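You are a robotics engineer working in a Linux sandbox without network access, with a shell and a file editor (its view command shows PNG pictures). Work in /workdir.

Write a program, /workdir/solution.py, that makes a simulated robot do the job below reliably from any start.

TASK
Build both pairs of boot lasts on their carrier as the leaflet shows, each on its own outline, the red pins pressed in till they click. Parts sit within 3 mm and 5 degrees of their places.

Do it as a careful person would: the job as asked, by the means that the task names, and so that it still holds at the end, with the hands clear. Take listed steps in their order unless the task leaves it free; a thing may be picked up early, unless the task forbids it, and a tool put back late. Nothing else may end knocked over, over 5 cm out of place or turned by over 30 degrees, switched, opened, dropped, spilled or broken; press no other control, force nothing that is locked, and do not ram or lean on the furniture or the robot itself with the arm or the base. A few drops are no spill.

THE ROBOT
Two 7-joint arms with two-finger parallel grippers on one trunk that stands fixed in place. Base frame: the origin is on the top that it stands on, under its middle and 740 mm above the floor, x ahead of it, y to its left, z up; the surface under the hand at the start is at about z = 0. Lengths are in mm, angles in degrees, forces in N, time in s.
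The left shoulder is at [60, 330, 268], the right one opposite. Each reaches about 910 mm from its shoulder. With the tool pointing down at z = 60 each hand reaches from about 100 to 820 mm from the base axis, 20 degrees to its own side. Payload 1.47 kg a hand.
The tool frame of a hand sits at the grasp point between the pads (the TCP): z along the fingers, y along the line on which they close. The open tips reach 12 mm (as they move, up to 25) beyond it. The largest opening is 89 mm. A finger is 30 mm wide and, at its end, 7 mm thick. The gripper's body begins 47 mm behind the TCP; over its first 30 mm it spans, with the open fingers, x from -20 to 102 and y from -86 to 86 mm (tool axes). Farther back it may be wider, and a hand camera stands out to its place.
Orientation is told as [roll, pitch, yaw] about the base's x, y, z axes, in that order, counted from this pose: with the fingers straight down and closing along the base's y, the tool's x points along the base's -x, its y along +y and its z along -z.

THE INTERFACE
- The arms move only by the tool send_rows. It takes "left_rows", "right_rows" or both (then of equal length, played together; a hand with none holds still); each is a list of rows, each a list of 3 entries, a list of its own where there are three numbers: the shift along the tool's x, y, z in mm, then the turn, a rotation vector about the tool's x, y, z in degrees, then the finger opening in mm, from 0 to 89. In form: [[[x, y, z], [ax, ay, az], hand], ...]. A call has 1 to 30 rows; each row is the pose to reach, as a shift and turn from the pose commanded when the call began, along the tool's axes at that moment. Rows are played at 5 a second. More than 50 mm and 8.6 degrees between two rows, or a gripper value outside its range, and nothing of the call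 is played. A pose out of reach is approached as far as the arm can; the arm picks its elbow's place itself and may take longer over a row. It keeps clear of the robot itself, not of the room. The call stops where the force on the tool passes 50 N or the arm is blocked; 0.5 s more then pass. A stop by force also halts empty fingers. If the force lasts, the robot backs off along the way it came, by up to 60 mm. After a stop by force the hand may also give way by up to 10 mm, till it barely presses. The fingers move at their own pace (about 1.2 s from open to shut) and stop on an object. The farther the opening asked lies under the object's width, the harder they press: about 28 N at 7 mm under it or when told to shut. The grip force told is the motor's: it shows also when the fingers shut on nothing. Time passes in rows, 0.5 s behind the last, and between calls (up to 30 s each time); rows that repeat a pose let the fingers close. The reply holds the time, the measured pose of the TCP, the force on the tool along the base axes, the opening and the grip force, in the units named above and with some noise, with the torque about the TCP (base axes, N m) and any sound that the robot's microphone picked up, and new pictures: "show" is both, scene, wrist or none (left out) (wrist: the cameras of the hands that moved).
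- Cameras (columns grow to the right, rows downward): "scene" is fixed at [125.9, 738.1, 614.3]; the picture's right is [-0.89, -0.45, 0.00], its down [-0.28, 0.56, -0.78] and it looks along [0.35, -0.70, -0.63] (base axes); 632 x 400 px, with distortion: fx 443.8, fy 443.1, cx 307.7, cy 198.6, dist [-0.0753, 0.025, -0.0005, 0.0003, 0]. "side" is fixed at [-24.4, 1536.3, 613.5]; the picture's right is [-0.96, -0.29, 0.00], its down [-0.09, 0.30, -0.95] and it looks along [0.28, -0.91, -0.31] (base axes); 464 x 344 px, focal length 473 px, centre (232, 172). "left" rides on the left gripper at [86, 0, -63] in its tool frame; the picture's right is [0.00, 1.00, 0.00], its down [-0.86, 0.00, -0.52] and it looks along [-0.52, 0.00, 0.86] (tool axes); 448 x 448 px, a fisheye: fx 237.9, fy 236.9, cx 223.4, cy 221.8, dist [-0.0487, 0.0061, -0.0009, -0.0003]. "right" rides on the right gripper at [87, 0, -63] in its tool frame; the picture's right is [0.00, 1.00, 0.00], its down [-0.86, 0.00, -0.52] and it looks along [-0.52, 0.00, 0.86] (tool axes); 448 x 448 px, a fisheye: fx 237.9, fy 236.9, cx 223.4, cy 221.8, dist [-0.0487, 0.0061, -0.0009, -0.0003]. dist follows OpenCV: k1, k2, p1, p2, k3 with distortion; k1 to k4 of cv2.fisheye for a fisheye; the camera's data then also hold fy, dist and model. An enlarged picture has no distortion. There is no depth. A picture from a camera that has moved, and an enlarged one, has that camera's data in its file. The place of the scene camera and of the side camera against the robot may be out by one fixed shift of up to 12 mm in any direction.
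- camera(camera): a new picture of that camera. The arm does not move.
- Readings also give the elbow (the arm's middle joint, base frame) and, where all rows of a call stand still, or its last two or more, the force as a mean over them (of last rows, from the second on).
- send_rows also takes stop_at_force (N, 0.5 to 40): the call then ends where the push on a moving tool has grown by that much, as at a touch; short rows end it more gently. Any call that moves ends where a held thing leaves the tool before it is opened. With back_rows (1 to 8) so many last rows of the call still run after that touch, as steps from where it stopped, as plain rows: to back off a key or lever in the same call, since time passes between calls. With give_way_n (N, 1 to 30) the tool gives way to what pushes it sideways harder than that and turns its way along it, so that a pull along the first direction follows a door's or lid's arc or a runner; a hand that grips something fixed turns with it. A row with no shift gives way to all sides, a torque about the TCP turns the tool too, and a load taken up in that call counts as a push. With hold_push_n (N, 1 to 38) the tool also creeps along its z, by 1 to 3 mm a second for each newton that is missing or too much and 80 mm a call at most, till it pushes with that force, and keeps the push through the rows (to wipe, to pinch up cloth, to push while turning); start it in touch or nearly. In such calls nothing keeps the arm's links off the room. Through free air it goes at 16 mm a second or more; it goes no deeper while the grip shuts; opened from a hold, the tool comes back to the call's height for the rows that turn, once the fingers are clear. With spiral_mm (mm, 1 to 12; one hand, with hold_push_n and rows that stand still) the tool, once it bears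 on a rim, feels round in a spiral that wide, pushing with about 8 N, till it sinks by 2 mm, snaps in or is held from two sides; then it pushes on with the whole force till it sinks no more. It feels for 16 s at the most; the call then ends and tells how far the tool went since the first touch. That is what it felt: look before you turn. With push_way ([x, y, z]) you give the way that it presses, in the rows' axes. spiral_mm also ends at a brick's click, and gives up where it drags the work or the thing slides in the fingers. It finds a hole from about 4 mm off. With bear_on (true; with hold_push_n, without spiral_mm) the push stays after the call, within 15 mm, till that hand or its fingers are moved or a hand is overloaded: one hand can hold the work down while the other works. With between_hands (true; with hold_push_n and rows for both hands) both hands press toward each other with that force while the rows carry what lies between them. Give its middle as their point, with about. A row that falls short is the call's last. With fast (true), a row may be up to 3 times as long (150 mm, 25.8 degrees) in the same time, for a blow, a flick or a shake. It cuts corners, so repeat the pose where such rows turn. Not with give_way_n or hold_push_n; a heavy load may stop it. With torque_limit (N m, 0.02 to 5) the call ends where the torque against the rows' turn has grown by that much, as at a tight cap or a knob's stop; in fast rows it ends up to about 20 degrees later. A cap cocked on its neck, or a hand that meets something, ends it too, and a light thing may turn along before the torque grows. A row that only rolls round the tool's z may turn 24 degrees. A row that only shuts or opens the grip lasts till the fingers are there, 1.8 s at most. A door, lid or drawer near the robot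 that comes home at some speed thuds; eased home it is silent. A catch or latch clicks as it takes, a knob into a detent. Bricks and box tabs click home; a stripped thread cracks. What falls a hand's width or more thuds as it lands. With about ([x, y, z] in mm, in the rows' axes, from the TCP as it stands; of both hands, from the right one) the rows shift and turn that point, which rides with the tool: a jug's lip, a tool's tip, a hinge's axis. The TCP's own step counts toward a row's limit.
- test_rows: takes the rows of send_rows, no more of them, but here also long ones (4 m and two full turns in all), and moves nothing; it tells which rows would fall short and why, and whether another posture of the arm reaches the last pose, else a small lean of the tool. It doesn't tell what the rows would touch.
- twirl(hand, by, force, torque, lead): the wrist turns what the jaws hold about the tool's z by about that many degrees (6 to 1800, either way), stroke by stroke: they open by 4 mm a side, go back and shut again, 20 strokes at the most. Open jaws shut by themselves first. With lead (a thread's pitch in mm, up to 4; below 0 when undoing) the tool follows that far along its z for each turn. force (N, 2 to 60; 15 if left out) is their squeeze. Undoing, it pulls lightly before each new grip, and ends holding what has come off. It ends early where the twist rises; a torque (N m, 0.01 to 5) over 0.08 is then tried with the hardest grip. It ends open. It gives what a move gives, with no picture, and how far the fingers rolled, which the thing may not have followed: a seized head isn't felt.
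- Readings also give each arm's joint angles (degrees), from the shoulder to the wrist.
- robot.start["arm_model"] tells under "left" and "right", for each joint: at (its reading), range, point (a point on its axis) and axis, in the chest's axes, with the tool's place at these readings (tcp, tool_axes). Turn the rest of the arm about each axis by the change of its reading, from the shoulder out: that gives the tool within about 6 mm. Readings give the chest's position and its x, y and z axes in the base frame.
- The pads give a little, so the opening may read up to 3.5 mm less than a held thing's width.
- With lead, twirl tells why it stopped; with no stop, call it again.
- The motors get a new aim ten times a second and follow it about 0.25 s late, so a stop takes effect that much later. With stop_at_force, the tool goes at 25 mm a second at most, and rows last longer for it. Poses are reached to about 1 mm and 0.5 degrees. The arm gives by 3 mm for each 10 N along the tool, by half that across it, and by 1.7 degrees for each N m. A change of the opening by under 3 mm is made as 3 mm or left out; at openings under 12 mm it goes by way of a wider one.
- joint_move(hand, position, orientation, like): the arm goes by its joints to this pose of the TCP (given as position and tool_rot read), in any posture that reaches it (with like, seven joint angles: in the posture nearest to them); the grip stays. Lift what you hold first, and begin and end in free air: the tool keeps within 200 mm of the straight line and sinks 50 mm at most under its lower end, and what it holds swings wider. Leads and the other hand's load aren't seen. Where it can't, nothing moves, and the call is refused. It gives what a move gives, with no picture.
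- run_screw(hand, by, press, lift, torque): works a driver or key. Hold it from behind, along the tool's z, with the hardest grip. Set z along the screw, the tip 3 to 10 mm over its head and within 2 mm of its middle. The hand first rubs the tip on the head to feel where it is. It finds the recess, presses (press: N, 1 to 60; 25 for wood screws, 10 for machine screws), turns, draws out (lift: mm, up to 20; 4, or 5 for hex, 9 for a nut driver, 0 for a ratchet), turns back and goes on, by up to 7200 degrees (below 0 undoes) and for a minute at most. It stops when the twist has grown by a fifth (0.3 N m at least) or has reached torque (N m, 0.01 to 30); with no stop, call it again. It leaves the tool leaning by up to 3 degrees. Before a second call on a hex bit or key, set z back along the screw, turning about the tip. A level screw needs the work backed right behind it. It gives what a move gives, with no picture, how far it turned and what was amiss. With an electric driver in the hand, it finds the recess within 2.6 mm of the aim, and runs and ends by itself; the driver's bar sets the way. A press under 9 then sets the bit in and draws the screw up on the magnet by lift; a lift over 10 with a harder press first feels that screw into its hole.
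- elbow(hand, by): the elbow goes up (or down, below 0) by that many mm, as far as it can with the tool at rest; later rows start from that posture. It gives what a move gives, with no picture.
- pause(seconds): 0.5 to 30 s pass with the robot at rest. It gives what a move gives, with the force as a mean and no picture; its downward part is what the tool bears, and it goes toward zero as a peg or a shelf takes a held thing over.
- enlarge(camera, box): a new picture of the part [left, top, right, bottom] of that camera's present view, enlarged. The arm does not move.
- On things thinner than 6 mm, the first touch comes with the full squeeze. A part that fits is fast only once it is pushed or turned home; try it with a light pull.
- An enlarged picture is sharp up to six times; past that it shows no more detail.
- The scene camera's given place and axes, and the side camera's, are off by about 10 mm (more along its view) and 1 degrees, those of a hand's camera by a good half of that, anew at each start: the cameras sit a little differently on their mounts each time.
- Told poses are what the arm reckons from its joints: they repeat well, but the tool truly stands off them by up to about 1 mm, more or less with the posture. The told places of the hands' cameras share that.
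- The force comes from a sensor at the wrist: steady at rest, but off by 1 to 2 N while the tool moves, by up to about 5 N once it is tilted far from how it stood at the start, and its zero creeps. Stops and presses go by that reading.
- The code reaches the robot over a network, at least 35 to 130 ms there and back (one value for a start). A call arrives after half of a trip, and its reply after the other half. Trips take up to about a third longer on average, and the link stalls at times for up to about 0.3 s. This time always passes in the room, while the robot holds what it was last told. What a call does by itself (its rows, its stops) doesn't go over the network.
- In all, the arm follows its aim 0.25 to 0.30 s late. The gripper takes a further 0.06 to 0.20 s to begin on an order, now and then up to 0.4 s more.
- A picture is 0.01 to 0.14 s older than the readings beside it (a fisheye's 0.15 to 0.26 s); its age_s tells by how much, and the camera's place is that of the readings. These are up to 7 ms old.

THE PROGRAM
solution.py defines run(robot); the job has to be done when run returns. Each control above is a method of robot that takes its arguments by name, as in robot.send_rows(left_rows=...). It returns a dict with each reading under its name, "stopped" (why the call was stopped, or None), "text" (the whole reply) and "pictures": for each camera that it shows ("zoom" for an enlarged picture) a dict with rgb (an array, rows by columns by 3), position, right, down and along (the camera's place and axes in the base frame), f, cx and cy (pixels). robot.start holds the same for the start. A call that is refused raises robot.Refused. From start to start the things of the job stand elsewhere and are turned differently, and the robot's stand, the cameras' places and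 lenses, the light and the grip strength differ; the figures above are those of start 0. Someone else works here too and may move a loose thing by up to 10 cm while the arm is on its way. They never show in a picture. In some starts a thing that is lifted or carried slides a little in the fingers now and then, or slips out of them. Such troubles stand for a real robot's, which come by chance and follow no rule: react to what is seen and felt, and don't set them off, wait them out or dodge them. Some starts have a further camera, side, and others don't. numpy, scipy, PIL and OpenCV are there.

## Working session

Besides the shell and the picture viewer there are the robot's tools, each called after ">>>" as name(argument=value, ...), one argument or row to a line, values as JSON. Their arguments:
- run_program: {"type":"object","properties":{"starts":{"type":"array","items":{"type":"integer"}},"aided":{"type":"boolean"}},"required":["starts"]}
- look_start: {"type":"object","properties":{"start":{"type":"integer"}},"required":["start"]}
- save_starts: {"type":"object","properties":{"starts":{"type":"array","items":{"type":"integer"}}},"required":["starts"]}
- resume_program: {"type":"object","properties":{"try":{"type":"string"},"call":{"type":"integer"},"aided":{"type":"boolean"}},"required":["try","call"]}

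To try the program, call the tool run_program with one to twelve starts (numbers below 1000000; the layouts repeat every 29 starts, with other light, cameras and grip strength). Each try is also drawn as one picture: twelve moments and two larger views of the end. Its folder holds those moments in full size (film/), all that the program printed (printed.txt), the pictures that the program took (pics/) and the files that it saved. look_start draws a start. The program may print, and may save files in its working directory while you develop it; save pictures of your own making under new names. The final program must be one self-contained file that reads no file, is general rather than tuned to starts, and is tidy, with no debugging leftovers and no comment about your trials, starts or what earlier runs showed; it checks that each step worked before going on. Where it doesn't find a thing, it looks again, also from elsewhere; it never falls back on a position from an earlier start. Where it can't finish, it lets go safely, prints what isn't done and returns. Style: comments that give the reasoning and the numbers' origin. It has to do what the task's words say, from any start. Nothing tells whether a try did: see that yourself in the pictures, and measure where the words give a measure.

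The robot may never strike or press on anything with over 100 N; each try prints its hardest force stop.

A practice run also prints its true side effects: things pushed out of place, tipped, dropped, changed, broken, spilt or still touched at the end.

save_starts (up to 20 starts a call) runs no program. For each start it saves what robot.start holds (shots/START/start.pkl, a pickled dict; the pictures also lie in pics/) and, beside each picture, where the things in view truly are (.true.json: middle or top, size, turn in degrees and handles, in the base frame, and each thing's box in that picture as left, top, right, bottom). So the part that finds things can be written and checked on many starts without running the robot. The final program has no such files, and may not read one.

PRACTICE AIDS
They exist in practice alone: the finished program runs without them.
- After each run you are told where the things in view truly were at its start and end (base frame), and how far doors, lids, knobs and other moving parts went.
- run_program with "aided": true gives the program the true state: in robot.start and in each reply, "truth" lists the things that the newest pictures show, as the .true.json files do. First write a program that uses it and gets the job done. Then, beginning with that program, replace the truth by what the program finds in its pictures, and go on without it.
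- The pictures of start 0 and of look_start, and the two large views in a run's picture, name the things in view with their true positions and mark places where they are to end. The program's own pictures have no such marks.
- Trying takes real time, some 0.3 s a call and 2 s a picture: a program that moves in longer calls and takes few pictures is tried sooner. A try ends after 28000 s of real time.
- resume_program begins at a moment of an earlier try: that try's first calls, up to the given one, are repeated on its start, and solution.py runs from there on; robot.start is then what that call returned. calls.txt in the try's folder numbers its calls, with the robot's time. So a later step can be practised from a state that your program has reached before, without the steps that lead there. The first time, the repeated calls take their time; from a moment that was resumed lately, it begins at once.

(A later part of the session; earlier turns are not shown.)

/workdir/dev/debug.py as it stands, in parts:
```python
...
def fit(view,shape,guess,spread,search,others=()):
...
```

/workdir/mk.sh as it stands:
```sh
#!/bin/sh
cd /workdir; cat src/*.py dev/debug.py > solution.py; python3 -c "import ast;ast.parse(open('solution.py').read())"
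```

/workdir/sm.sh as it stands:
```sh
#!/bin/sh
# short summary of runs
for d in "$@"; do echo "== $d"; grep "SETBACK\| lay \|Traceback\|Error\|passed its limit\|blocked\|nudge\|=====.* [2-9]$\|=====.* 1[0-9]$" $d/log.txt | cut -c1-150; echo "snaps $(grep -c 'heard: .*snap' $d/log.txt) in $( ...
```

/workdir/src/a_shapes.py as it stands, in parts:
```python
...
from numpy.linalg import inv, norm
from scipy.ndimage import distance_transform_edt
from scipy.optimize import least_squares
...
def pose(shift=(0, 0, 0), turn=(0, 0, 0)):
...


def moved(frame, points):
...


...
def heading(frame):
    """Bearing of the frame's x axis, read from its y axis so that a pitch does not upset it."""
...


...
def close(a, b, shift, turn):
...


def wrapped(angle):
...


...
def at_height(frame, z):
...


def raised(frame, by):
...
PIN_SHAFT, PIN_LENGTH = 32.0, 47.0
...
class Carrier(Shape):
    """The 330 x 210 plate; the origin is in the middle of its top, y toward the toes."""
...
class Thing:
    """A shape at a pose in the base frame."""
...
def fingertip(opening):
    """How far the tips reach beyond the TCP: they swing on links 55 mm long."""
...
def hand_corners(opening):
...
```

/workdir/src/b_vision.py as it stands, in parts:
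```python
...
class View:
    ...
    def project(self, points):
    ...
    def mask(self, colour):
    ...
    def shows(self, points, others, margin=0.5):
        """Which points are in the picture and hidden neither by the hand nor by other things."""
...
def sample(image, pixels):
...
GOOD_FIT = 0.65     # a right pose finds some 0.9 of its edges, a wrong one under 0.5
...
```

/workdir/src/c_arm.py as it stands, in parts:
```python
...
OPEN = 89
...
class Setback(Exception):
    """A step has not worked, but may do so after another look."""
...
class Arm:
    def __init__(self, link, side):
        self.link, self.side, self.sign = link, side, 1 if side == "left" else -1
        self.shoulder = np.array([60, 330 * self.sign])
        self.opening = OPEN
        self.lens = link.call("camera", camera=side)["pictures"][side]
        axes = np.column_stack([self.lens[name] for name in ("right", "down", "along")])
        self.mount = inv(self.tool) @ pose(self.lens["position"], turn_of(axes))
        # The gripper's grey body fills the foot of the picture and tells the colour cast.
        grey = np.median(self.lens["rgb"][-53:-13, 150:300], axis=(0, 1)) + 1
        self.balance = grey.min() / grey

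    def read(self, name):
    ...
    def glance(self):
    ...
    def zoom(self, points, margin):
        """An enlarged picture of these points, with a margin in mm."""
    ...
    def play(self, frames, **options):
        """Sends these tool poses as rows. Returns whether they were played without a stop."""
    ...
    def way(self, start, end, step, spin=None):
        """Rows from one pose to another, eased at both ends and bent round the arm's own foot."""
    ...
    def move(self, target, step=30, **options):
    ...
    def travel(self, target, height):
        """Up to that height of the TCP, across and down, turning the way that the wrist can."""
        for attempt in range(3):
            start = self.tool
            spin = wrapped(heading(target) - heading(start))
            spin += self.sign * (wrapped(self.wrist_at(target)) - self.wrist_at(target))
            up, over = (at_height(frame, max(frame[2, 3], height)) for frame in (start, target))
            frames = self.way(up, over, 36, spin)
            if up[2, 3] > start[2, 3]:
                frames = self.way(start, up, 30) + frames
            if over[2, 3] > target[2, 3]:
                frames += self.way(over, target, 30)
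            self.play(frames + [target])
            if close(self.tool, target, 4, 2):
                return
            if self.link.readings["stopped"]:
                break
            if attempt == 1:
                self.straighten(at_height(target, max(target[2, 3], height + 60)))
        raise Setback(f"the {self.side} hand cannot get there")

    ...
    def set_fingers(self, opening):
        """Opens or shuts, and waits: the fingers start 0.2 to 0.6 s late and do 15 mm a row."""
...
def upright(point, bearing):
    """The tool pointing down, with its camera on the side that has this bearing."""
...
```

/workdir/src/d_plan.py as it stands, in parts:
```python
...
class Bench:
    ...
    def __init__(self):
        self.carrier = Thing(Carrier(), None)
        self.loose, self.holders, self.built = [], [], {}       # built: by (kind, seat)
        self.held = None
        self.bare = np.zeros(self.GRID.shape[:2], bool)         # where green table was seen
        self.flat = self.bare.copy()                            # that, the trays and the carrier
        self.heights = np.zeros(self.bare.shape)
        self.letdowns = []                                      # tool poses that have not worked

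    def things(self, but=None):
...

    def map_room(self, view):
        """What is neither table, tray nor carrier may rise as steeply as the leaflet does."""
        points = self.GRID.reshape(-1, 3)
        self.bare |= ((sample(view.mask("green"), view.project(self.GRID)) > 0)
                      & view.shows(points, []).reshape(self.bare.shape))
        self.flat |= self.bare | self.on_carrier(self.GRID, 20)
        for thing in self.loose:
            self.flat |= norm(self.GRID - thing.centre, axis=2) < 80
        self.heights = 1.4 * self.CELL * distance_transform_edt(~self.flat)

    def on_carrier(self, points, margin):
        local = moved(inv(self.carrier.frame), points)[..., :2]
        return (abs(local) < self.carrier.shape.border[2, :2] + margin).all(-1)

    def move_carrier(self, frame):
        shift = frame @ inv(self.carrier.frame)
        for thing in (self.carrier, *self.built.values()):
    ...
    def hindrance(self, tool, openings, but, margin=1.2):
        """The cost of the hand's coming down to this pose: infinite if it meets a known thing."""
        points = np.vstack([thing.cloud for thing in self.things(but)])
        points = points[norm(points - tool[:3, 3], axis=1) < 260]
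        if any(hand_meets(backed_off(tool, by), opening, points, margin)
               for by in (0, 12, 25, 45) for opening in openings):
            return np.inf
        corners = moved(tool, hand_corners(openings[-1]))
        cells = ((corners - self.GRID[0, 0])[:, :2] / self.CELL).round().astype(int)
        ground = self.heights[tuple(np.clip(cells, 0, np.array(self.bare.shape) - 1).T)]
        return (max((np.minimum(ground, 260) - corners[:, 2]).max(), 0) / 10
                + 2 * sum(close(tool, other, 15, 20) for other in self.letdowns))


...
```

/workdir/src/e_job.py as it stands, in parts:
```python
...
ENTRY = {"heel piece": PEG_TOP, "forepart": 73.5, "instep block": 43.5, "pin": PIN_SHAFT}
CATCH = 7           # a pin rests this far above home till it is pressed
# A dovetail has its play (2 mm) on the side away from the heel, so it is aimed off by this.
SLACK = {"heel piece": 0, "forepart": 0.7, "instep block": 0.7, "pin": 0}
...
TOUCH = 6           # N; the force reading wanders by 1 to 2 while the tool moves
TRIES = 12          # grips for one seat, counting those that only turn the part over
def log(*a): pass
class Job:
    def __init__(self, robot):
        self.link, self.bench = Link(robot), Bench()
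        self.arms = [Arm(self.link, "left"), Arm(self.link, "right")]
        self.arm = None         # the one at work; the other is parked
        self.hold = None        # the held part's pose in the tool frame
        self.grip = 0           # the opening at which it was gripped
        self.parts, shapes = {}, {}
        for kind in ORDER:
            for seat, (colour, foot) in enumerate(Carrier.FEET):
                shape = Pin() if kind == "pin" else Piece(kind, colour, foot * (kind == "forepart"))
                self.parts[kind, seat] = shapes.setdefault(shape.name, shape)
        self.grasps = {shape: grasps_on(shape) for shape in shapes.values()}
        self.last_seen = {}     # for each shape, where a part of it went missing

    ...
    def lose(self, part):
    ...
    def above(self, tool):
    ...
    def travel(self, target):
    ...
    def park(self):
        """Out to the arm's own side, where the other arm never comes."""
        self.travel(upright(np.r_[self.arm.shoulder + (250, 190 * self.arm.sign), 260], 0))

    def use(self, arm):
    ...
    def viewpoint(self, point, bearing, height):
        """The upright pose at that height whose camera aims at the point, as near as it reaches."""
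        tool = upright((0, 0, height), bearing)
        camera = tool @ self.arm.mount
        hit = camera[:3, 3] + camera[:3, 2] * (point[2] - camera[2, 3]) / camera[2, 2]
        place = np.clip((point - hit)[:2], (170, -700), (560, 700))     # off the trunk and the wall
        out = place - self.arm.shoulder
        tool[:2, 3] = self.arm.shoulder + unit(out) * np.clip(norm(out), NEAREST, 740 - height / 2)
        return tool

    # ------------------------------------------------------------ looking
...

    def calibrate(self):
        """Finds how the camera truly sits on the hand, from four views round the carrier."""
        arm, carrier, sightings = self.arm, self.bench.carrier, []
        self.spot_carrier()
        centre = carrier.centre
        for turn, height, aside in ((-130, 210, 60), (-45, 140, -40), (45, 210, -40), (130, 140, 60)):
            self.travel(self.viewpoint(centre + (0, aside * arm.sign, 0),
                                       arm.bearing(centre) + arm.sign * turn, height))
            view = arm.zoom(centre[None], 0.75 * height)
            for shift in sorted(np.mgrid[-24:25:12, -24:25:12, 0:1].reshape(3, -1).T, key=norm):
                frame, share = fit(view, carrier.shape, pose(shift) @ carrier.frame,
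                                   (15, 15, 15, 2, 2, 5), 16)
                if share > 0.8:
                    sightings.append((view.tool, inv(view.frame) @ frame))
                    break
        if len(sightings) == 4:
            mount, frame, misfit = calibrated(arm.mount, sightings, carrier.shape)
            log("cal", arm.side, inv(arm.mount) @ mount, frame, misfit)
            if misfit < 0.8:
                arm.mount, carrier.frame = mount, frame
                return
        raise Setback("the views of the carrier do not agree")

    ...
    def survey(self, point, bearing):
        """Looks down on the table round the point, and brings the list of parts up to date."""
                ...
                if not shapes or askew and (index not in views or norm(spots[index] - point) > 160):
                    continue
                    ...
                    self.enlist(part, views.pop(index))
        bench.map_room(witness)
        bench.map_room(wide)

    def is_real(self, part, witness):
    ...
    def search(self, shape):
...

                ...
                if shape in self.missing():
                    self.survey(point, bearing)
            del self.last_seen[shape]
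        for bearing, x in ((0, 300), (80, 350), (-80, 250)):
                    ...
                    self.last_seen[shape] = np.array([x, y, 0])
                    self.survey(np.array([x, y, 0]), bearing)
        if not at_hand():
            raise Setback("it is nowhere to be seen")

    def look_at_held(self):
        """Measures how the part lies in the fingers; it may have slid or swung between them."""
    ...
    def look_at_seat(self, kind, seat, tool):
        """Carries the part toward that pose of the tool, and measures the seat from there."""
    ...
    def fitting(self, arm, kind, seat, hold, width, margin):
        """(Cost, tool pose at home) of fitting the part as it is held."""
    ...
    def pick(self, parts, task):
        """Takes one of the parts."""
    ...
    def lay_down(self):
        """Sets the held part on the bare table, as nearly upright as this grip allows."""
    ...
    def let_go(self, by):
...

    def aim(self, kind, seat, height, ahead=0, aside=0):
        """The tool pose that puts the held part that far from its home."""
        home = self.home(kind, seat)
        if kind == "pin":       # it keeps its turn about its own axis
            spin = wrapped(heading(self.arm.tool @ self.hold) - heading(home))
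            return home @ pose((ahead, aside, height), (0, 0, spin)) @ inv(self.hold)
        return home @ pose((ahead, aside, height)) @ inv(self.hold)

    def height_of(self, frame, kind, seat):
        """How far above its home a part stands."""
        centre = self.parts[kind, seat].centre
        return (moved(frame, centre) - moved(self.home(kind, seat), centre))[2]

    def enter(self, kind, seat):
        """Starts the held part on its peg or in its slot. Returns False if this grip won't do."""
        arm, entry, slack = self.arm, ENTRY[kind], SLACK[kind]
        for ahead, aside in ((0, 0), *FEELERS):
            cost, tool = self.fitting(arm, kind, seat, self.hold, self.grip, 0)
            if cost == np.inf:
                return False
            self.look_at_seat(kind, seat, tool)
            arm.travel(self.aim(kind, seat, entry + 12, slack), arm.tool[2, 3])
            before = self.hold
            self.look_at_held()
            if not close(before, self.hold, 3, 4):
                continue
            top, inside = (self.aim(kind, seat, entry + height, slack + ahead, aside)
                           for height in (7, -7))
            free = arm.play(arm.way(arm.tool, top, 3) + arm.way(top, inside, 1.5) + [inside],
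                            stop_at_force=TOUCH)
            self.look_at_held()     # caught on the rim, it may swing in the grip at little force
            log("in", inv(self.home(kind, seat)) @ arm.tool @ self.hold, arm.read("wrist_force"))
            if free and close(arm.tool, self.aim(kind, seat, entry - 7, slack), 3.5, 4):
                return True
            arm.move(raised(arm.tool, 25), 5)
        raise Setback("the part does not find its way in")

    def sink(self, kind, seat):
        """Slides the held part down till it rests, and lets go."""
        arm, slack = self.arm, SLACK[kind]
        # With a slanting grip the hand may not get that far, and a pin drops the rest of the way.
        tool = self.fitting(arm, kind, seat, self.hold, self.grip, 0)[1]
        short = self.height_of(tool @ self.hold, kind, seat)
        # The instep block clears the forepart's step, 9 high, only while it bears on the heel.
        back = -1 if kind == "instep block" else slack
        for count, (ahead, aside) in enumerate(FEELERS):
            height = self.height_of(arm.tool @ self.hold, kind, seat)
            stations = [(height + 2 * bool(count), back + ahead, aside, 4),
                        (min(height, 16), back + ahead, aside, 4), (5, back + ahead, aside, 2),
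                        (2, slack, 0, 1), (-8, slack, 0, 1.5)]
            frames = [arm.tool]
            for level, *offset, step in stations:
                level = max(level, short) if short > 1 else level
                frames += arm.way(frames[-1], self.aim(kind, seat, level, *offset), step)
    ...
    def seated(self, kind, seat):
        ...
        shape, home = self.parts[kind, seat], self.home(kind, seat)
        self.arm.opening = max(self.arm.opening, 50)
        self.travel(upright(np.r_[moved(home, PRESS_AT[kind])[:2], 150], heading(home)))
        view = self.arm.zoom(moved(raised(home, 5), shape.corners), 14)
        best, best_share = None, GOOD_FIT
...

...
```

View /tmp/m.png

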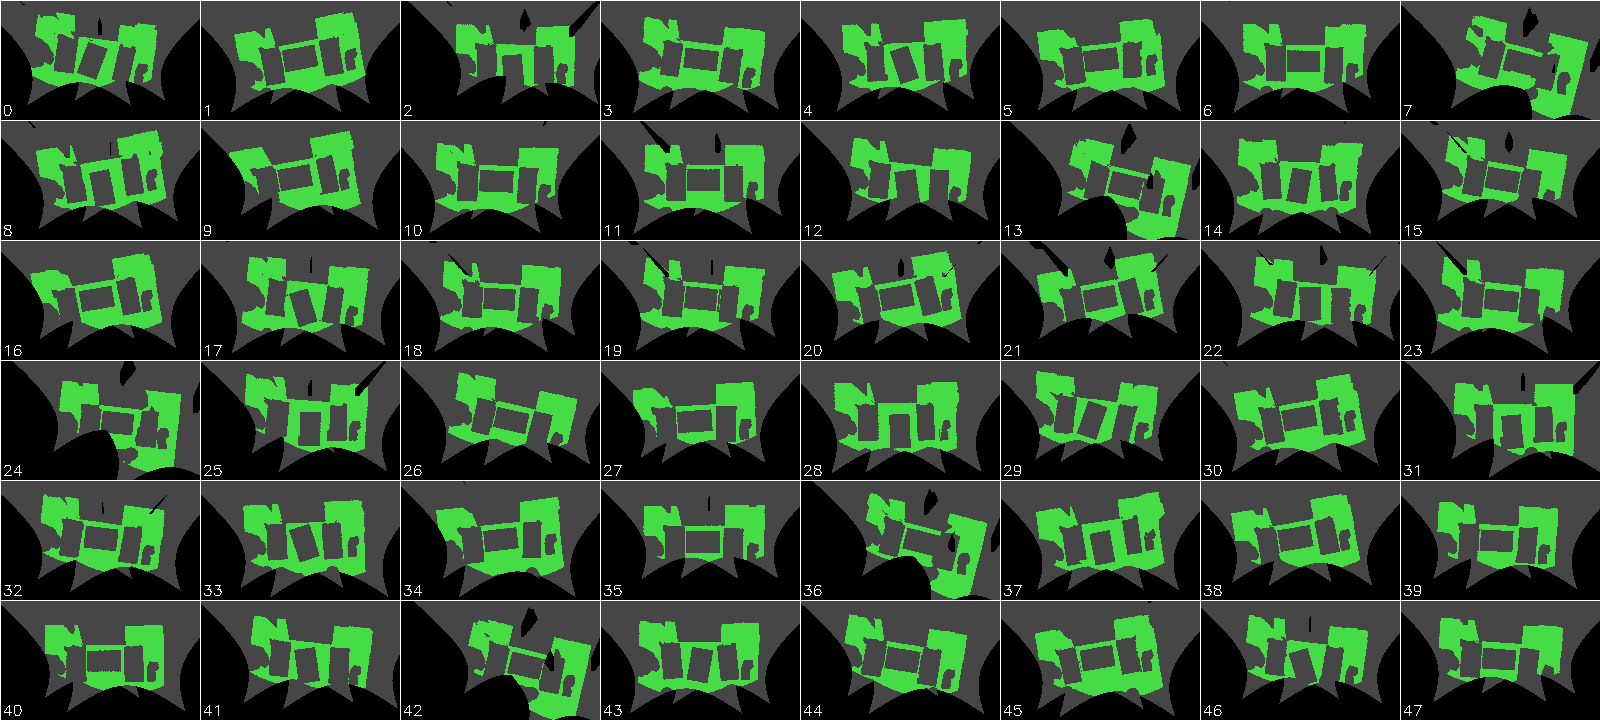

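```bash
cd /workdir && cp -r src /tmp/src_bak1 && python3 - <<'E'
import re
def sub(path, pairs):
    s=open(path).read()
    for a,b in pairs:
        assert s.count(a)==1,(path,a,s.count(a))
        s=s.replace(a,b)
    open(path,'w').write(s)
open('dev/sub.py','w').write('''def sub(path, pairs):
    path='/workdir/src/'+path
    s=open(path).read()
    for a,b in pairs:
        assert s.count(a)==1,(path,a,s.count(a))
        s=s.replace(a,b)
    open(path,'w').write(s)
def between(path,a,b,new):
    path='/workdir/src/'+path
    s=open(path).read(); i=s.index(a); j=s.index(b,i) if b else len(s)
    open(path,'w').write(s[:i]+new+s[j:])
''')
import sys; sys.path.insert(0,'dev')
from sub import *
sub('a_shapes.py',[("from scipy.ndimage import distance_transform_edt","from scipy.ndimage import binary_opening, distance_transform_edt")])
sub('d_plan.py',[
("""        self.letdowns = []                                      # tool poses that have not worked
""","""        self.wall = np.array([1, 0, 0, -np.inf])                # a plane: normal and offset
        self.letdowns = []                                      # tool poses that have not worked
"""),
("""        self.flat |= self.bare | self.on_carrier(self.GRID, 20)
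        for thing in self.loose:
            self.flat |= norm(self.GRID - thing.centre, axis=2) < 80
        self.heights = 1.4 * self.CELL * distance_transform_edt(~self.flat)
""","""        self.flat |= self.bare | self.on_carrier(self.GRID, 20)
        for thing in self.loose:
            self.flat |= norm(self.GRID - thing.centre, axis=2) < 80
        self.heights = 1.4 * self.CELL * distance_transform_edt(~self.flat)

    def off_wall(self, tool):
        \"\"\"The pose, drawn back as far as it takes for the hand to keep 30 mm from the wall.\"\"\"
        normal = self.wall[:3]
        over = (moved(tool, hand_corners(OPEN)) @ normal).max() + self.wall[3] + 30
        return pose(-normal * max(over, 0)) @ tool
"""),
('''    def map_room(self, view):
        """What is neither table, tray nor carrier may rise as steeply as the leaflet does."""
        points = self.GRID.reshape(-1, 3)
        self.bare |= ((sample(view.mask("green"), view.project(self.GRID)) > 0)
                      & view.shows(points, []).reshape(self.bare.shape))
''','''    def map_table(self, view):
        """Notes where the table shows. The wall stands on its far edge."""
        seen = view.shows(self.GRID.reshape(-1, 3), []).reshape(self.bare.shape)
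        self.bare |= binary_opening(seen & (sample(view.mask("green"), view.project(self.GRID)) > 0))
        table = self.GRID[self.bare]
        if len(table):
            normals = np.array([pose(turn=(0, 0, bearing))[:3, 0] for bearing in range(-30, 31)])
            normal = normals[((table - table.mean(0)) @ normals.T).max(0).argmin()]
            self.wall = np.r_[normal, -(table @ normal).max()]

    def map_heights(self):
        """What is neither table, tray nor carrier may rise as steeply as the leaflet does."""
'''),
("""        points = np.vstack([thing.cloud for thing in self.things(but)])
""","""        if not close(tool, self.off_wall(tool), 1, 1):
            return np.inf
        points = np.vstack([thing.cloud for thing in self.things(but)])
"""),
("2 * sum(close(tool, other, 15, 20)","3 * sum(close(tool, other, 25, 25)"),
])
sub('c_arm.py',[
("""    def __init__(self, link, side):
        self.link, self.side, self.sign = link, side, 1 if side == "left" else -1
""","""    def __init__(self, link, bench, side):
        self.link, self.bench, self.side = link, bench, side
        self.sign = 1 if side == "left" else -1
"""),
("""            frames = self.way(up, over, 36, spin)
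""","""            frames = [self.bench.off_wall(frame) for frame in self.way(up, over, 34, spin)]
"""),
])
between('e_job.py','# A dovetail has its play','CLEAR_Z','''DOVETAILED = ("forepart", "instep block")
# Their way in: heights over the entry, and offsets toward the toe. The flat face must pass the
# heel's top edge; below the tenon's 4 mm taper the part runs against the heel, because drawn
# 1 mm forward the 15 degree flanks lock themselves. Once down, it is eased forward again.
DOVETAIL_WAY = (-8, -4, -1.5), (-0.9, 0, 1.3)
EASE_FORWARD = 1.4
FEELERS = ((0, 0), (1.2, 0), (-1.2, 0), (0, 1.3), (0, -1.3))    # offsets to try, ahead and aside
''')
sub('e_job.py',[
("""        self.arms = [Arm(self.link, "left"), Arm(self.link, "right")]
""","""        self.arms = [Arm(self.link, self.bench, side) for side in ("left", "right")]
"""),
('''        """Out to the arm's own side, where the other arm never comes."""
        self.travel(upright(np.r_[self.arm.shoulder + (250, 190 * self.arm.sign), 260], 0))
''','''        """Out to the arm's own side, so far that its elbow does not lean into the other's way."""
        place = np.r_[self.arm.shoulder + (340, 300 * self.arm.sign), 300]
        self.travel(self.bench.off_wall(upright(place, 0)))
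'''),
("""        place = np.clip((point - hit)[:2], (170, -700), (560, 700))     # off the trunk and the wall
""","""        place = np.clip((point - hit)[:2], (170, -700), (560, 700))     # off trunk and leaflet
"""),
("""740 - height / 2)
        return tool
""","""740 - height / 2)
        return self.bench.off_wall(tool)
"""),
("""        bench.map_room(witness)
        bench.map_room(wide)
""","""        bench.map_table(wide)
        bench.map_heights()
"""),
("""                    self.survey(point, bearing)
""","""                    self.attempt(self.survey, point, bearing)
"""),
("""                    self.survey(np.array([x, y, 0]), bearing)
""","""                    self.attempt(self.survey, self.last_seen[shape], bearing)
"""),
])
between('e_job.py','    def aim(self','    def height_of','''    def aim(self, kind, seat, height, ahead=0, aside=0):
        """The tool pose that puts the held part that high on its way in, and that far off it."""
        home, spin = self.home(kind, seat), 0
        if kind == "pin":       # it keeps its turn about its own axis
            spin = wrapped(heading(self.arm.tool @ self.hold) - heading(home))
        if kind in DOVETAILED:
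            ahead += np.interp(height - ENTRY[kind], *DOVETAIL_WAY)
        return home @ pose((ahead, aside, height), (0, 0, spin)) @ inv(self.hold)

    def feed(self, kind, seat, stations, feeler, force):
        """Takes the part through these (height, mm a row). Returns whether it met nothing."""
        frames = [self.arm.tool]
        for height, step in stations:
            frames += self.arm.way(frames[-1], self.aim(kind, seat, height, *feeler), step)
        return self.arm.play(frames[1:] + frames[-1:], stop_at_force=force)

''')
between('e_job.py','    def enter(self',None,'''    def enter(self, kind, seat):
        """Starts the held part on its peg or in its slot. Returns False if this grip won't do."""
        arm, entry = self.arm, ENTRY[kind]
        for feeler in ((0, 0), *FEELERS):
            cost, tool = self.fitting(arm, kind, seat, self.hold, self.grip, 0)
            if cost == np.inf:
                return False
            self.look_at_seat(kind, seat, tool)
            arm.travel(self.aim(kind, seat, entry + 12), arm.tool[2, 3])
            before = self.hold
            self.look_at_held()
            if not close(before, self.hold, 3, 4):
                continue
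            stations = (entry + 6, 3), (entry - 1.5, 1.5), (entry - 4, 1.5), (entry - 8, 2)
            free = self.feed(kind, seat, stations, feeler, TOUCH)
            self.look_at_held()     # caught on the rim, it may swing in the grip at little force
            log("in", inv(self.home(kind, seat)) @ arm.tool @ self.hold, arm.read("wrist_force"))
            if free and close(arm.tool, self.aim(kind, seat, entry - 8), 3.5, 4):
                return True
            arm.move(raised(arm.tool, 25), 5)
        raise Setback("the part does not find its way in")

    def sink(self, kind, seat):
        """Slides the held part down till it rests, and lets go.

        One that sticks is left there too: pulled out, it would take the heel piece along.
        """
        arm = self.arm
        # With a slanting grip the hand may not get that far, and a pin drops the rest of the way.
        tool = self.fitting(arm, kind, seat, self.hold, self.grip, 0)[1]
        short = self.height_of(tool @ self.hold, kind, seat)
        bottom = short if short > 1 else -8
        height = self.height_of(arm.tool @ self.hold, kind, seat)
        for count, (ahead, aside) in enumerate(FEELERS):
            feeler = (-abs(ahead) if kind in DOVETAILED else ahead), aside
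            # Slowly from where the instep block meets the forepart's step, which is 9 high.
            stations = (height + 2 * bool(count), 2), (max(min(height, 13), bottom), 4), (bottom, 1.5)
            self.feed(kind, seat, stations, feeler, TOUCH + count)
            height = self.height_of(arm.tool @ self.hold, kind, seat)
            log("sunk", inv(self.home(kind, seat)) @ arm.tool @ self.hold, arm.read("wrist_force"))
            if height < max(short, CATCH * (kind == "pin")) + 4:
                if kind in DOVETAILED:
                    arm.move(self.aim(kind, seat, height, EASE_FORWARD))
                break
        self.let_go(8)

    def seated(self, kind, seat):
        """The part that stands in this seat, at whatever height, or None."""
        shape, home = self.parts[kind, seat], self.home(kind, seat)
        self.arm.opening = max(self.arm.opening, 50)
        self.travel(upright(np.r_[moved(home, LOOK_OVER[kind])[:2], 150], heading(home)))
        view = self.arm.zoom(moved(raised(home, 5), shape.corners), 14)
        best, best_share = None, GOOD_FIT
        # The narrow search keeps to the part's edge where the printed outline runs beside it.
        for height, search in product(range(0, int(ENTRY[kind]), 4), (1.5, 4)):
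            frame, share = fit(view, shape, raised(home, height),
                               search * np.array([0.5, 0.5, 1, 0.6, 0.6, 0.4]), search,
                               self.bench.things())
            if share > best_share and norm((frame - home)[:2] @ np.r_[shape.centre, 1]) < 5:
                best, best_share = Thing(shape, frame), share
        log("seated", best_share, best and inv(home) @ best.frame, self.link.snaps)
        return best

    def settle(self, kind, seat):
        """Checks that the part is home, after pressing it if it is a pin. Returns one that is not."""
        bench = self.bench
        for presses in range(3):
            part = self.seated(kind, seat)
            if not part:
                return None
            height = self.height_of(part.frame, kind, seat)
            pins = sum(thing.shape is part.shape for thing in bench.built.values())
            if height < 2.5 and (kind != "pin" or self.link.snaps > pins or presses):
                bench.built[kind, seat] = part
                self.last_seen.pop(part.shape, None)
                return None
            if presses == 2 or kind != "pin":
                return part
            self.press(raised(self.home(kind, seat), height))

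    def press(self, pin):
        """Pushes on the pin with the shut fingertips, harder by steps till it snaps in."""
        arm, snaps = self.arm, self.link.snaps
        arm.set_fingers(0)
        # 9 mm toward the toe, so that the 30 mm wide fingers keep off the block behind the pin.
        touch = upright(moved(pin, (9, 0, PIN_LENGTH + fingertip(0))), heading(pin))
        near = raised(touch, 4)
        arm.play(arm.way(arm.tool, near, 5) + arm.way(near, raised(touch, -8), 1), stop_at_force=3)
        # Under load the arm yields sideways too, which would cock the pin; so the tool gives way.
        for force in (8, 14, 20, 25, 30, 34, 38, 38):
            arm.play([arm.tool] * 6, hold_push_n=force, give_way_n=1.5)
            log("pressed", force, inv(touch) @ arm.tool, arm.read("wrist_force"), self.link.snaps - snaps)
            if self.link.snaps > snaps or not close(arm.tool, touch, 20, 8):
                break
        arm.play([arm.tool] * 6, hold_push_n=1, give_way_n=1.5)
        arm.move(raised(arm.tool, 30))

    def build(self, kind, seat):
        """One try at one seat; it may get no further than turning the part over."""
        bench, shape, stuck = self.bench, self.parts[kind, seat], None
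        place = moved(self.home(kind, seat), shape.centre)
        if shape in self.last_seen and norm((self.last_seen[shape] - place)[:2]) < 30:
            stuck = self.settle(kind, seat)
            if (kind, seat) in bench.built:
                return
        if stuck:
            bench.loose.append(stuck)
            try:
                self.pick([stuck], (kind, seat))
            finally:
                if stuck is not bench.held:
                    self.lose(stuck)
        else:
            self.search(shape)
            self.pick([part for part in bench.loose if part.shape is shape], (kind, seat))
            if not self.enter(kind, seat):
                self.travel(self.above(self.arm.tool))
                self.look_at_held()
                return self.lay_down()
        self.sink(kind, seat)
        self.settle(kind, seat)

    def attempt(self, step, *arguments):
        """Runs a step, and returns whether it came to its end."""
        try:
            step(*arguments)
            return True
        except Setback as setback:
            log("SETBACK", step.__name__, setback)
            self.trouble = setback
            if self.bench.held and (isinstance(setback, Slipped) or self.arm.width < 3):
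                self.bench.held.frame = self.arm.tool @ self.hold
                self.lose(self.bench.held)
            return False

    def empty_hand(self):
        """Lays down what is still held; failing that, lowers it right here till it touches."""
        def lower():
            self.arm.move(at_height(self.arm.tool, 20), 3, stop_at_force=4)
            self.let_go(16)

        for step in [self.lay_down] * 4 + [lower]:
            if self.bench.held:
                self.attempt(step)

    def work(self):
        bench = self.bench
        for arm in self.arms:   # from their first poses the cameras look toward the wall
            bench.map_table(arm.glance())
        for arm in self.arms:
            if not any(self.attempt(self.calibrate, arm) for _ in range(4)):
                return
            # The trays flank the carrier.
            self.attempt(self.survey, bench.carrier.centre + (-60, 290 * arm.sign, 0), 0)
        tries = Counter()
        while True:
            todo = [task for task in self.parts if task not in bench.built]
            due = [task for task in todo if task[0] == todo[0][0] and tries[task] < TRIES]
            if not due or bench.held:
                return
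            tries[due[0]] += 1
            log("=====", due[0], self.parts[due[0]].name, tries[due[0]])
            self.attempt(self.build, *due[0])
            self.empty_hand()


def run(robot):
    job = Job(robot)
    job.work()
    job.attempt(job.park)
    undone = [f"{kind} of the {' '.join(Carrier.FEET[seat])} last"
              for kind, seat in job.parts if (kind, seat) not in job.bench.built]
    if undone:
        print(f"Not done: {', '.join(undone)}. The last trouble: {job.trouble}.")
''')
sub('e_job.py',[
("""        self.last_seen = {} ""","""        self.trouble = "a part does not go home"
        self.last_seen = {} """),
('''    def calibrate(self):
        """Finds how the camera truly sits on the hand, from four views round the carrier."""
        arm, carrier, sightings = self.arm, self.bench.carrier, []
''','''    def calibrate(self, arm):
        """Finds how the camera truly sits on the hand, from four views round the carrier."""
        carrier, sightings = self.bench.carrier, []
        self.use(arm)
'''),
("moved(home, LOOK_OVER[kind])[:2]","moved(home, np.minimum(shape.centre, 22))[:2]"),
("""        self.arm.opening = max(self.arm.opening, 50)
""","""        self.arm.opening = max(self.arm.opening, 50)
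        # From over its middle, or over the deck of a forepart, where its sharp edges are.
"""),
])
E
./mk.sh; grep -n "PRESS_AT\|SLACK\|map_room" src/*.py
```

```text
(no output)
```

>>> run_program(
  starts=[35,36,42,30],
)

```text
start 35: the program ran to its end; ended at 620 s after 335 calls; force stops 0; side effects: none; picture: runs/031_start35/film.png
truly, at the start (base frame, mm): last carrier middle [372.0, -37.0, 14.0], turned -90.0 degrees; yellow heel piece middle [469.0, 288.0, 42.0], turned 3.0 degrees; yellow left forepart middle [226.0, -277.0, 25.0], turned 2.0 degrees; yellow instep block middle [369.0, 184.0, 27.0], turned 3.0 degrees; yellow heel piece middle [453.0, -278.0, 42.0], turned -3.0 degrees; yellow right forepart middle [242.0, 292.0, 25.0], turned -2.0 degrees; yellow instep block middle [351.0, -384.0, 27.0], turned -3.0 degrees; blue heel piece middle [466.0, 184.0, 42.0], turned 1.0 degrees; blue left forepart middle [233.0, -385.0, 26.0], turned 0.0 degrees; blue instep block middle [369.0, 291.0, 27.0], turned 1.0 degrees; blue heel piece middle [449.0, -383.0, 42.0], turned -4.0 degrees; blue right forepart middle [42.0, 191.0, 21.0], turned 102.0 degrees; blue instep block middle [352.0, -278.0, 27.0], turned -4.0 degrees; red lock pin middle [327.0, 238.0, 28.0], turned 90.0 degrees; red lock pin middle [417.0, 238.0, 28.0], turned 90.0 degrees; red lock pin middle [310.0, -331.0, 28.0], turned 89.0 degrees
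truly, at the end (base frame, mm): last carrier middle [372.0, -37.0, 14.0], turned -90.0 degrees; yellow heel piece middle [329.0, 83.0, 49.0], turned 0.0 degrees; yellow left forepart middle [399.0, 81.0, 32.0], turned 0.0 degrees; yellow instep block middle [369.0, 184.0, 27.0], turned 3.0 degrees; yellow heel piece middle [329.0, 3.0, 49.0], turned 1.0 degrees; yellow right forepart middle [399.0, 5.0, 32.0], turned 0.0 degrees; yellow instep block middle [351.0, -384.0, 27.0], turned -3.0 degrees; blue heel piece middle [325.0, -157.0, 49.0], turned 0.0 degrees; blue left forepart middle [406.0, -80.0, 33.0], turned 0.0 degrees; blue instep block middle [369.0, 291.0, 27.0], turned 1.0 degrees; blue heel piece middle [325.0, -77.0, 49.0], turned 0.0 degrees; blue right forepart middle [42.0, 191.0, 21.0], turned 102.0 degrees; blue instep block middle [352.0, -278.0, 27.0], turned -4.0 degrees; red lock pin middle [327.0, 238.0, 28.0], turned 90.0 degrees; red lock pin middle [417.0, 238.0, 28.0], turned 90.0 degrees; red lock pin middle [310.0, -331.0, 28.0], turned 89.0 degrees
Not done: forepart of the blue right last, instep block of the yellow left last, instep block of the yellow right last, instep block of the blue left last, instep block of the blue right last, pin of the yellow left last, pin of the yellow right last, pin of the blue left last, pin of the blue right last. The last trouble: the fingers did not get round the part.
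real 686 calls 324 sim 620.1

start 36: the program ran to its end; ended at 566 s after 293 calls; force stops 0; side effects: none; picture: runs/031_start36/film.png
truly, at the start (base frame, mm): last carrier middle [364.0, -217.0, 14.0], turned -104.0 degrees; yellow heel piece middle [537.0, 88.0, 42.0], turned -11.0 degrees; yellow left forepart middle [184.0, -401.0, 25.0], turned -11.0 degrees; yellow instep block middle [414.0, 12.0, 27.0], turned -11.0 degrees; yellow heel piece middle [404.0, -454.0, 42.0], turned -16.0 degrees; yellow right forepart middle [318.0, 147.0, 25.0], turned -16.0 degrees; yellow instep block middle [280.0, -534.0, 27.0], turned -16.0 degrees; blue heel piece middle [508.0, -12.0, 42.0], turned -13.0 degrees; blue left forepart middle [165.0, -507.0, 26.0], turned -13.0 degrees; blue instep block middle [440.0, 116.0, 27.0], turned -13.0 degrees; blue heel piece middle [376.0, -555.0, 42.0], turned -17.0 degrees; blue right forepart middle [299.0, 43.0, 26.0], turned -17.0 degrees; blue instep block middle [306.0, -431.0, 27.0], turned -17.0 degrees; red lock pin middle [387.0, 74.0, 28.0], turned 76.0 degrees; red lock pin middle [474.0, 52.0, 28.0], turned 76.0 degrees; red lock pin middle [253.0, -473.0, 28.0], turned 76.0 degrees
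truly, at the end (base frame, mm): last carrier middle [364.0, -217.0, 14.0], turned -104.0 degrees; yellow heel piece middle [332.0, -168.0, 49.0], turned -14.0 degrees; yellow left forepart middle [420.0, -109.0, 32.0], turned -14.0 degrees; yellow instep block middle [395.0, -101.0, 64.0], turned -14.0 degrees; yellow heel piece middle [352.0, -90.0, 49.0], turned -14.0 degrees; yellow right forepart middle [401.0, -184.0, 32.0], turned -14.0 degrees; yellow instep block middle [375.0, -179.0, 64.0], turned -14.0 degrees; blue heel piece middle [290.0, -322.0, 49.0], turned -14.0 degrees; blue left forepart middle [386.0, -266.0, 34.0], turned -14.0 degrees; blue instep block middle [474.0, 92.0, 27.0], turned -5.0 degrees; blue heel piece middle [310.0, -244.0, 49.0], turned -14.0 degrees; blue right forepart middle [368.0, -340.0, 33.0], turned -14.0 degrees; blue instep block middle [355.0, -256.0, 64.0], turned -14.0 degrees; red lock pin middle [387.0, 74.0, 28.0], turned 76.0 degrees; red lock pin middle [474.0, 52.0, 28.0], turned 76.0 degrees; red lock pin middle [253.0, -473.0, 28.0], turned 76.0 degrees
Not done: instep block of the blue right last, pin of the yellow left last, pin of the yellow right last, pin of the blue left last, pin of the blue right last. The last trouble: the fingers cannot get at the part.
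real 800 calls 293 sim 566.1

start 42: the program ran to its end; ended at 886 s after 481 calls; force stops 0; side effects: none; picture: runs/031_start42/film.png
truly, at the start (base frame, mm): last carrier middle [337.0, -263.0, 14.0], turned -103.0 degrees; yellow heel piece middle [501.0, 48.0, 42.0], turned -9.0 degrees; yellow left forepart middle [152.0, -461.0, 25.0], turned -8.0 degrees; yellow instep block middle [381.0, -32.0, 27.0], turned -9.0 degrees; yellow heel piece middle [375.0, -503.0, 42.0], turned -13.0 degrees; yellow right forepart middle [281.0, 100.0, 25.0], turned -14.0 degrees; yellow instep block middle [255.0, -589.0, 27.0], turned -13.0 degrees; blue heel piece middle [476.0, -53.0, 42.0], turned -11.0 degrees; blue left forepart middle [139.0, -568.0, 26.0], turned -10.0 degrees; blue instep block middle [404.0, 72.0, 27.0], turned -11.0 degrees; blue heel piece middle [351.0, -605.0, 42.0], turned -14.0 degrees; blue right forepart middle [265.0, -5.0, 26.0], turned -15.0 degrees; blue instep block middle [276.0, -485.0, 27.0], turned -14.0 degrees; red lock pin middle [352.0, 29.0, 28.0], turned 78.0 degrees; red lock pin middle [440.0, 10.0, 28.0], turned 78.0 degrees; red lock pin middle [225.0, -529.0, 28.0], turned 79.0 degrees
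truly, at the end (base frame, mm): last carrier middle [337.0, -263.0, 14.0], turned -103.0 degrees; yellow heel piece middle [304.0, -214.0, 49.0], turned -14.0 degrees; yellow left forepart middle [389.0, -154.0, 32.0], turned -13.0 degrees; yellow instep block middle [365.0, -146.0, 64.0], turned -13.0 degrees; yellow heel piece middle [322.0, -136.0, 49.0], turned -13.0 degrees; yellow right forepart middle [372.0, -229.0, 32.0], turned -13.0 degrees; yellow instep block middle [347.0, -224.0, 64.0], turned -13.0 degrees; blue heel piece middle [264.0, -370.0, 49.0], turned -13.0 degrees; blue left forepart middle [360.0, -311.0, 34.0], turned -13.0 degrees; blue instep block middle [310.0, -380.0, 64.0], turned -13.0 degrees; blue heel piece middle [283.0, -291.0, 49.0], turned -13.0 degrees; blue right forepart middle [342.0, -385.0, 34.0], turned -13.0 degrees; blue instep block middle [328.0, -302.0, 64.0], turned -13.0 degrees; red lock pin middle [336.0, -304.0, 52.0], turned 94.0 degrees; red lock pin middle [355.0, -226.0, 52.0], turned 154.0 degrees; red lock pin middle [318.0, -382.0, 52.0], turned 96.0 degrees
real 1249 calls 481 sim 885.6

start 30: the program ran to its end; ended at 940 s after 503 calls; force stops 0; side effects: none; picture: runs/031_start30/film.png
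truly, at the start (base frame, mm): last carrier middle [406.0, -1.0, 14.0], turned -79.0 degrees; yellow heel piece middle [443.0, 336.0, 42.0], turned 14.0 degrees; yellow left forepart middle [306.0, -269.0, 25.0], turned 12.0 degrees; yellow instep block middle [362.0, 216.0, 27.0], turned 14.0 degrees; yellow heel piece middle [530.0, -230.0, 42.0], turned 7.0 degrees; yellow right forepart middle [219.0, 298.0, 25.0], turned 9.0 degrees; yellow instep block middle [448.0, -352.0, 27.0], turned 7.0 degrees; blue heel piece middle [459.0, 233.0, 42.0], turned 12.0 degrees; blue left forepart middle [332.0, -373.0, 26.0], turned 10.0 degrees; blue instep block middle [343.0, 320.0, 27.0], turned 12.0 degrees; blue heel piece middle [544.0, -334.0, 42.0], turned 6.0 degrees; blue right forepart middle [245.0, 196.0, 26.0], turned 8.0 degrees; blue instep block middle [431.0, -247.0, 27.0], turned 6.0 degrees; red lock pin middle [312.0, 261.0, 28.0], turned 101.0 degrees; red lock pin middle [401.0, 277.0, 28.0], turned 101.0 degrees; red lock pin middle [399.0, -307.0, 28.0], turned 99.0 degrees
truly, at the end (base frame, mm): last carrier middle [406.0, -1.0, 14.0], turned -79.0 degrees; yellow heel piece middle [342.0, 109.0, 49.0], turned 11.0 degrees; yellow left forepart middle [410.0, 121.0, 32.0], turned 11.0 degrees; yellow instep block middle [385.0, 117.0, 64.0], turned 11.0 degrees; yellow heel piece middle [356.0, 30.0, 49.0], turned 11.0 degrees; yellow right forepart middle [425.0, 44.0, 32.0], turned 11.0 degrees; yellow instep block middle [400.0, 38.0, 64.0], turned 11.0 degrees; blue heel piece middle [382.0, -127.0, 49.0], turned 10.0 degrees; blue left forepart middle [447.0, -37.0, 34.0], turned 10.0 degrees; blue instep block middle [429.0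, -119.0, 64.0], turned 10.0 degrees; blue heel piece middle [368.0, -49.0, 49.0], turned 10.0 degrees; blue right forepart middle [461.0, -111.0, 34.0], turned 10.0 degrees; blue instep block middle [414.0, -40.0, 64.0], turned 10.0 degrees; red lock pin middle [393.0, 119.0, 52.0], turned 111.0 degrees; red lock pin middle [437.0, -118.0, 52.0], turned 50.0 degrees; red lock pin middle [422.0, -39.0, 52.0], turned 107.0 degrees
real 1331 calls 503 sim 939.5
```

```bash
cd /workdir; ./sm.sh runs/031*; grep -n "grasp\|STOP\|TEXT\|SETB" runs/031_start35/log.txt | tail -42 | cut -c1-260 | head -24
```

```text
== runs/031_start30
360  675.7 SETBACK build the part does not find its way in
360  675.7 lay 0.49 [220.  -70.   61.7]r[180.   0. -60.] part [215.2 -60.6   0. ]r[  0.3  -1.4 -49.1]
364  689.4 ===== ('pin', 0) red pin 2
snaps 4 in 24 sunk 18
== runs/031_start35
131  235.8 SETBACK build the part is not where it was
131  235.8 ===== ('heel piece', 3) blue heel piece 2
141  254.5 SETBACK build the part is not where it was
141  254.5 ===== ('heel piece', 3) blue heel piece 3
151  275.2 SETBACK build the part is not where it was
151  275.2 ===== ('heel piece', 3) blue heel piece 4
162  298.2 SETBACK build the part is not where it was
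162  298.2 ===== ('heel piece', 3) blue heel piece 5
176  332.6 SETBACK build the part is not where it was
176  332.6 ===== ('heel piece', 3) blue heel piece 6
280  546.7 SETBACK build the robot refused: it found no way there; nothing moved
280  546.7 ===== ('forepart', 3) blue right forepart 2
283  551.5 SETBACK build the robot refused: it found no way there; nothing moved
283  551.5 ===== ('forepart', 3) blue right forepart 3
286  555.8 SETBACK build the robot refused: it found no way there; nothing moved
286  555.8 ===== ('forepart', 3) blue right forepart 4
289  560.2 SETBACK build the robot refused: it found no way there; nothing moved
289  560.2 ===== ('forepart', 3) blue right forepart 5
292  564.7 SETBACK build the robot refused: it found no way there; nothing moved
292  564.7 ===== ('forepart', 3) blue right forepart 6
295  569.3 SETBACK build the robot refused: it found no way there; nothing moved
295  569.3 ===== ('forepart', 3) blue right forepart 7
298  573.9 SETBACK build the robot refused: it found no way there; nothing moved
298  573.9 ===== ('forepart', 3) blue right forepart 8
301  578.7 SETBACK build the robot refused: it found no way there; nothing moved
301  578.7 ===== ('forepart', 3) blue right forepart 9
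304  583.6 SETBACK build the robot refused: it found no way there; nothing moved
304  583.6 ===== ('forepart', 3) blue right forepart 10
307  588.4 SETBACK build the robot refused: it found no way there; nothing moved
307  588.4 ===== ('forepart', 3) blue right forepart 11
310  593.1 SETBACK build the robot refused: it found no way there; nothing moved
310  593.1 ===== ('forepart', 3) blue right forepart 12
319  609.7    STOP stopped in row 16 (right hand): the arm was blocked (arm near the robot's body); the comma
322  612.5 SETBACK build the fingers did not get round the part
snaps 0 in 7 sunk 7
== runs/031_start36
119  214.3 SETBACK build the part is not where it was
119  214.3 ===== ('heel piece', 3) blue heel piece 2
287  552.4 SETBACK build the part slipped out of the fingers
287  552.4 ===== ('instep block', 3) blue instep block 2
292  557.0 SETBACK build the fingers cannot get at the part
292  557.0 ===== ('instep block', 3) blue instep block 3
292  557.0 SETBACK build the fingers cannot get at the part
292  557.0 ===== ('instep block', 3) blue instep block 4
292  557.0 SETBACK build the fingers cannot get at the part
292  557.0 ===== ('instep block', 3) blue instep block 5
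292  557.0 SETBACK build the fingers cannot get at the part
292  557.0 ===== ('instep block', 3) blue instep block 6
292  557.0 SETBACK build the fingers cannot get at the part
292  557.0 ===== ('instep block', 3) blue instep block 7
292  557.0 SETBACK build the fingers cannot get at the part
292  557.0 ===== ('instep block', 3) blue instep block 8
292  557.0 SETBACK build the fingers cannot get at the part
292  557.0 ===== ('instep block', 3) blue instep block 9
292  557.0 SETBACK build the fingers cannot get at the part
292  557.0 ===== ('instep block', 3) blue instep block 10
292  557.0 SETBACK build the fingers cannot get at the part
292  557.0 ===== ('instep block', 3) blue instep block 11
292  557.0 SETBACK build the fingers cannot get at the part
292  557.0 ===== ('instep block', 3) blue instep block 12
292  557.0 SETBACK build the fingers cannot get at the part
snaps 0 in 11 sunk 11
== runs/031_start42
107  175.0 SETBACK build the part is not where it was
107  175.0 ===== ('heel piece', 2) blue heel piece 2
139  235.1 SETBACK build the part is not where it was
139  235.1 ===== ('heel piece', 3) blue heel piece 2
150  259.1 SETBACK build the part is not where it was
150  259.1 ===== ('heel piece', 3) blue heel piece 3
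160  279.0 SETBACK build the part is not where it was
160  279.0 ===== ('heel piece', 3) blue heel piece 4
170  302.9 SETBACK build the part is not where it was
170  302.9 ===== ('heel piece', 3) blue heel piece 5
329  611.8 SETBACK build the part is not where it was
329  611.8 ===== ('instep block', 2) blue instep block 2
snaps 4 in 18 sunk 16
297:289  560.2 SETBACK build the robot refused: it found no way there; nothing moved
299:289  560.2 grasp 54.85 right [ 56.  141.9  -0.2]r[  0.    0.3 102.5] tool [ 47.1 181.6  34.8]r[-180.    30.3  102.5] hold [-17.4   0.1  50.8]r[-180.   30.    0.] 54.32
301:290  562.8    TEXT right hand out of reach, approached as far as the arm can: row 2 (row 2: the arm would meet the other arm; short by 5.0 mm and 5.0 degrees)
303:291  563.9    TEXT right hand out of reach, approached as far as the arm can: row 2 (row 2: the arm would meet the other arm; short by 5.0 mm and 5.0 degrees)
304:292  564.7    TEXT right hand out of reach, approached as far as the arm can: row 1 (row 1: the arm would meet the other arm; short by 5.0 mm and 0.0 degrees)
305:292  564.7 SETBACK build the robot refused: it found no way there; nothing moved
307:292  564.7 grasp 54.93 right [ 56.  141.9  -0.2]r[  0.    0.3 102.5] tool [ 48.4 175.2  29.6]r[180.   -0.3 -77.5] hold [34.  -0.2 30. ]r[180.   0. 180.] 54.96
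309:293  567.4    TEXT right hand out of reach, approached as far as the arm can: row 2 (row 2: the arm would meet the other arm; short by 3.0 mm and 7.0 degrees)
311:294  568.4    TEXT right hand out of reach, approached as far as the arm can: row 2 (row 2: the arm would meet the other arm; short by 3.0 mm and 7.0 degrees)
312:295  569.3    TEXT right hand out of reach, approached as far as the arm can: row 1 (row 1: the arm would meet the other arm; short by 28.0 mm and 0.0 degrees)
313:295  569.3 SETBACK build the robot refused: it found no way there; nothing moved
315:295  569.3 grasp 56.93 right [ 56.  141.9  -0.2]r[  0.    0.3 102.5] tool [ 48.4 175.2  29.6]r[-180.     0.3  102.5] hold [-34.    0.2  30. ]r[-180.    0.    0.] 54.96
316:296  572.0    TEXT right hand out of reach, approached as far as the arm can: row 2 (row 2: the arm would meet the other arm; short by 6.0 mm and 7.0 degrees)
317:297  573.1    TEXT right hand out of reach, approached as far as the arm can: row 2 (row 2: the arm would meet the other arm; short by 6.0 mm and 7.0 degrees)
318:298  573.9    TEXT right hand out of reach, approached as far as the arm can: row 1 (row 1: the arm would meet the other arm; short by 28.0 mm and 0.0 degrees)
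319:298  573.9 SETBACK build the robot refused: it found no way there; nothing moved
321:298  573.9 grasp 57.27 right [ 56.  141.9  -0.2]r[  0.    0.3 102.5] tool [ 47.1 181.6  34.8]r[180.  -30.3 -77.5] hold [17.4 -0.1 50.8]r[180.  30. 180.] 54.32
323:299  576.7    TEXT right hand out of reach, approached as far as the arm can: row 2 (row 2: the arm would meet the other arm; short by 3.0 mm and 6.0 degrees)
325:300  577.9    TEXT right hand out of reach, approached as far as the arm can: row 2 (row 2: the arm would meet the other arm; short by 3.0 mm and 6.0 degrees)
326:301  578.7    TEXT right hand out of reach, approached as far as the arm can: row 1 (row 1: the arm would meet the other arm; short by 5.0 mm and 0.0 degrees)
327:301  578.7 SETBACK build the robot refused: it found no way there; nothing moved
329:301  578.7 grasp 57.85 right [ 56.  141.9  -0.2]r[  0.    0.3 102.5] tool [ 47.1 181.6  34.8]r[-180.    30.3  102.5] hold [-17.4   0.1  50.8]r[-180.   30.    0.] 54.32
331:302  581.7    TEXT right hand out of reach, approached as far as the arm can: row 2 (row 2: the arm would meet the other arm; short by 5.0 mm and 5.0 degrees)
333:303  582.8    TEXT right hand out of reach, approached as far as the arm can: row 2 (row 2: the arm would meet the other arm; short by 5.0 mm and 5.0 degrees)
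```

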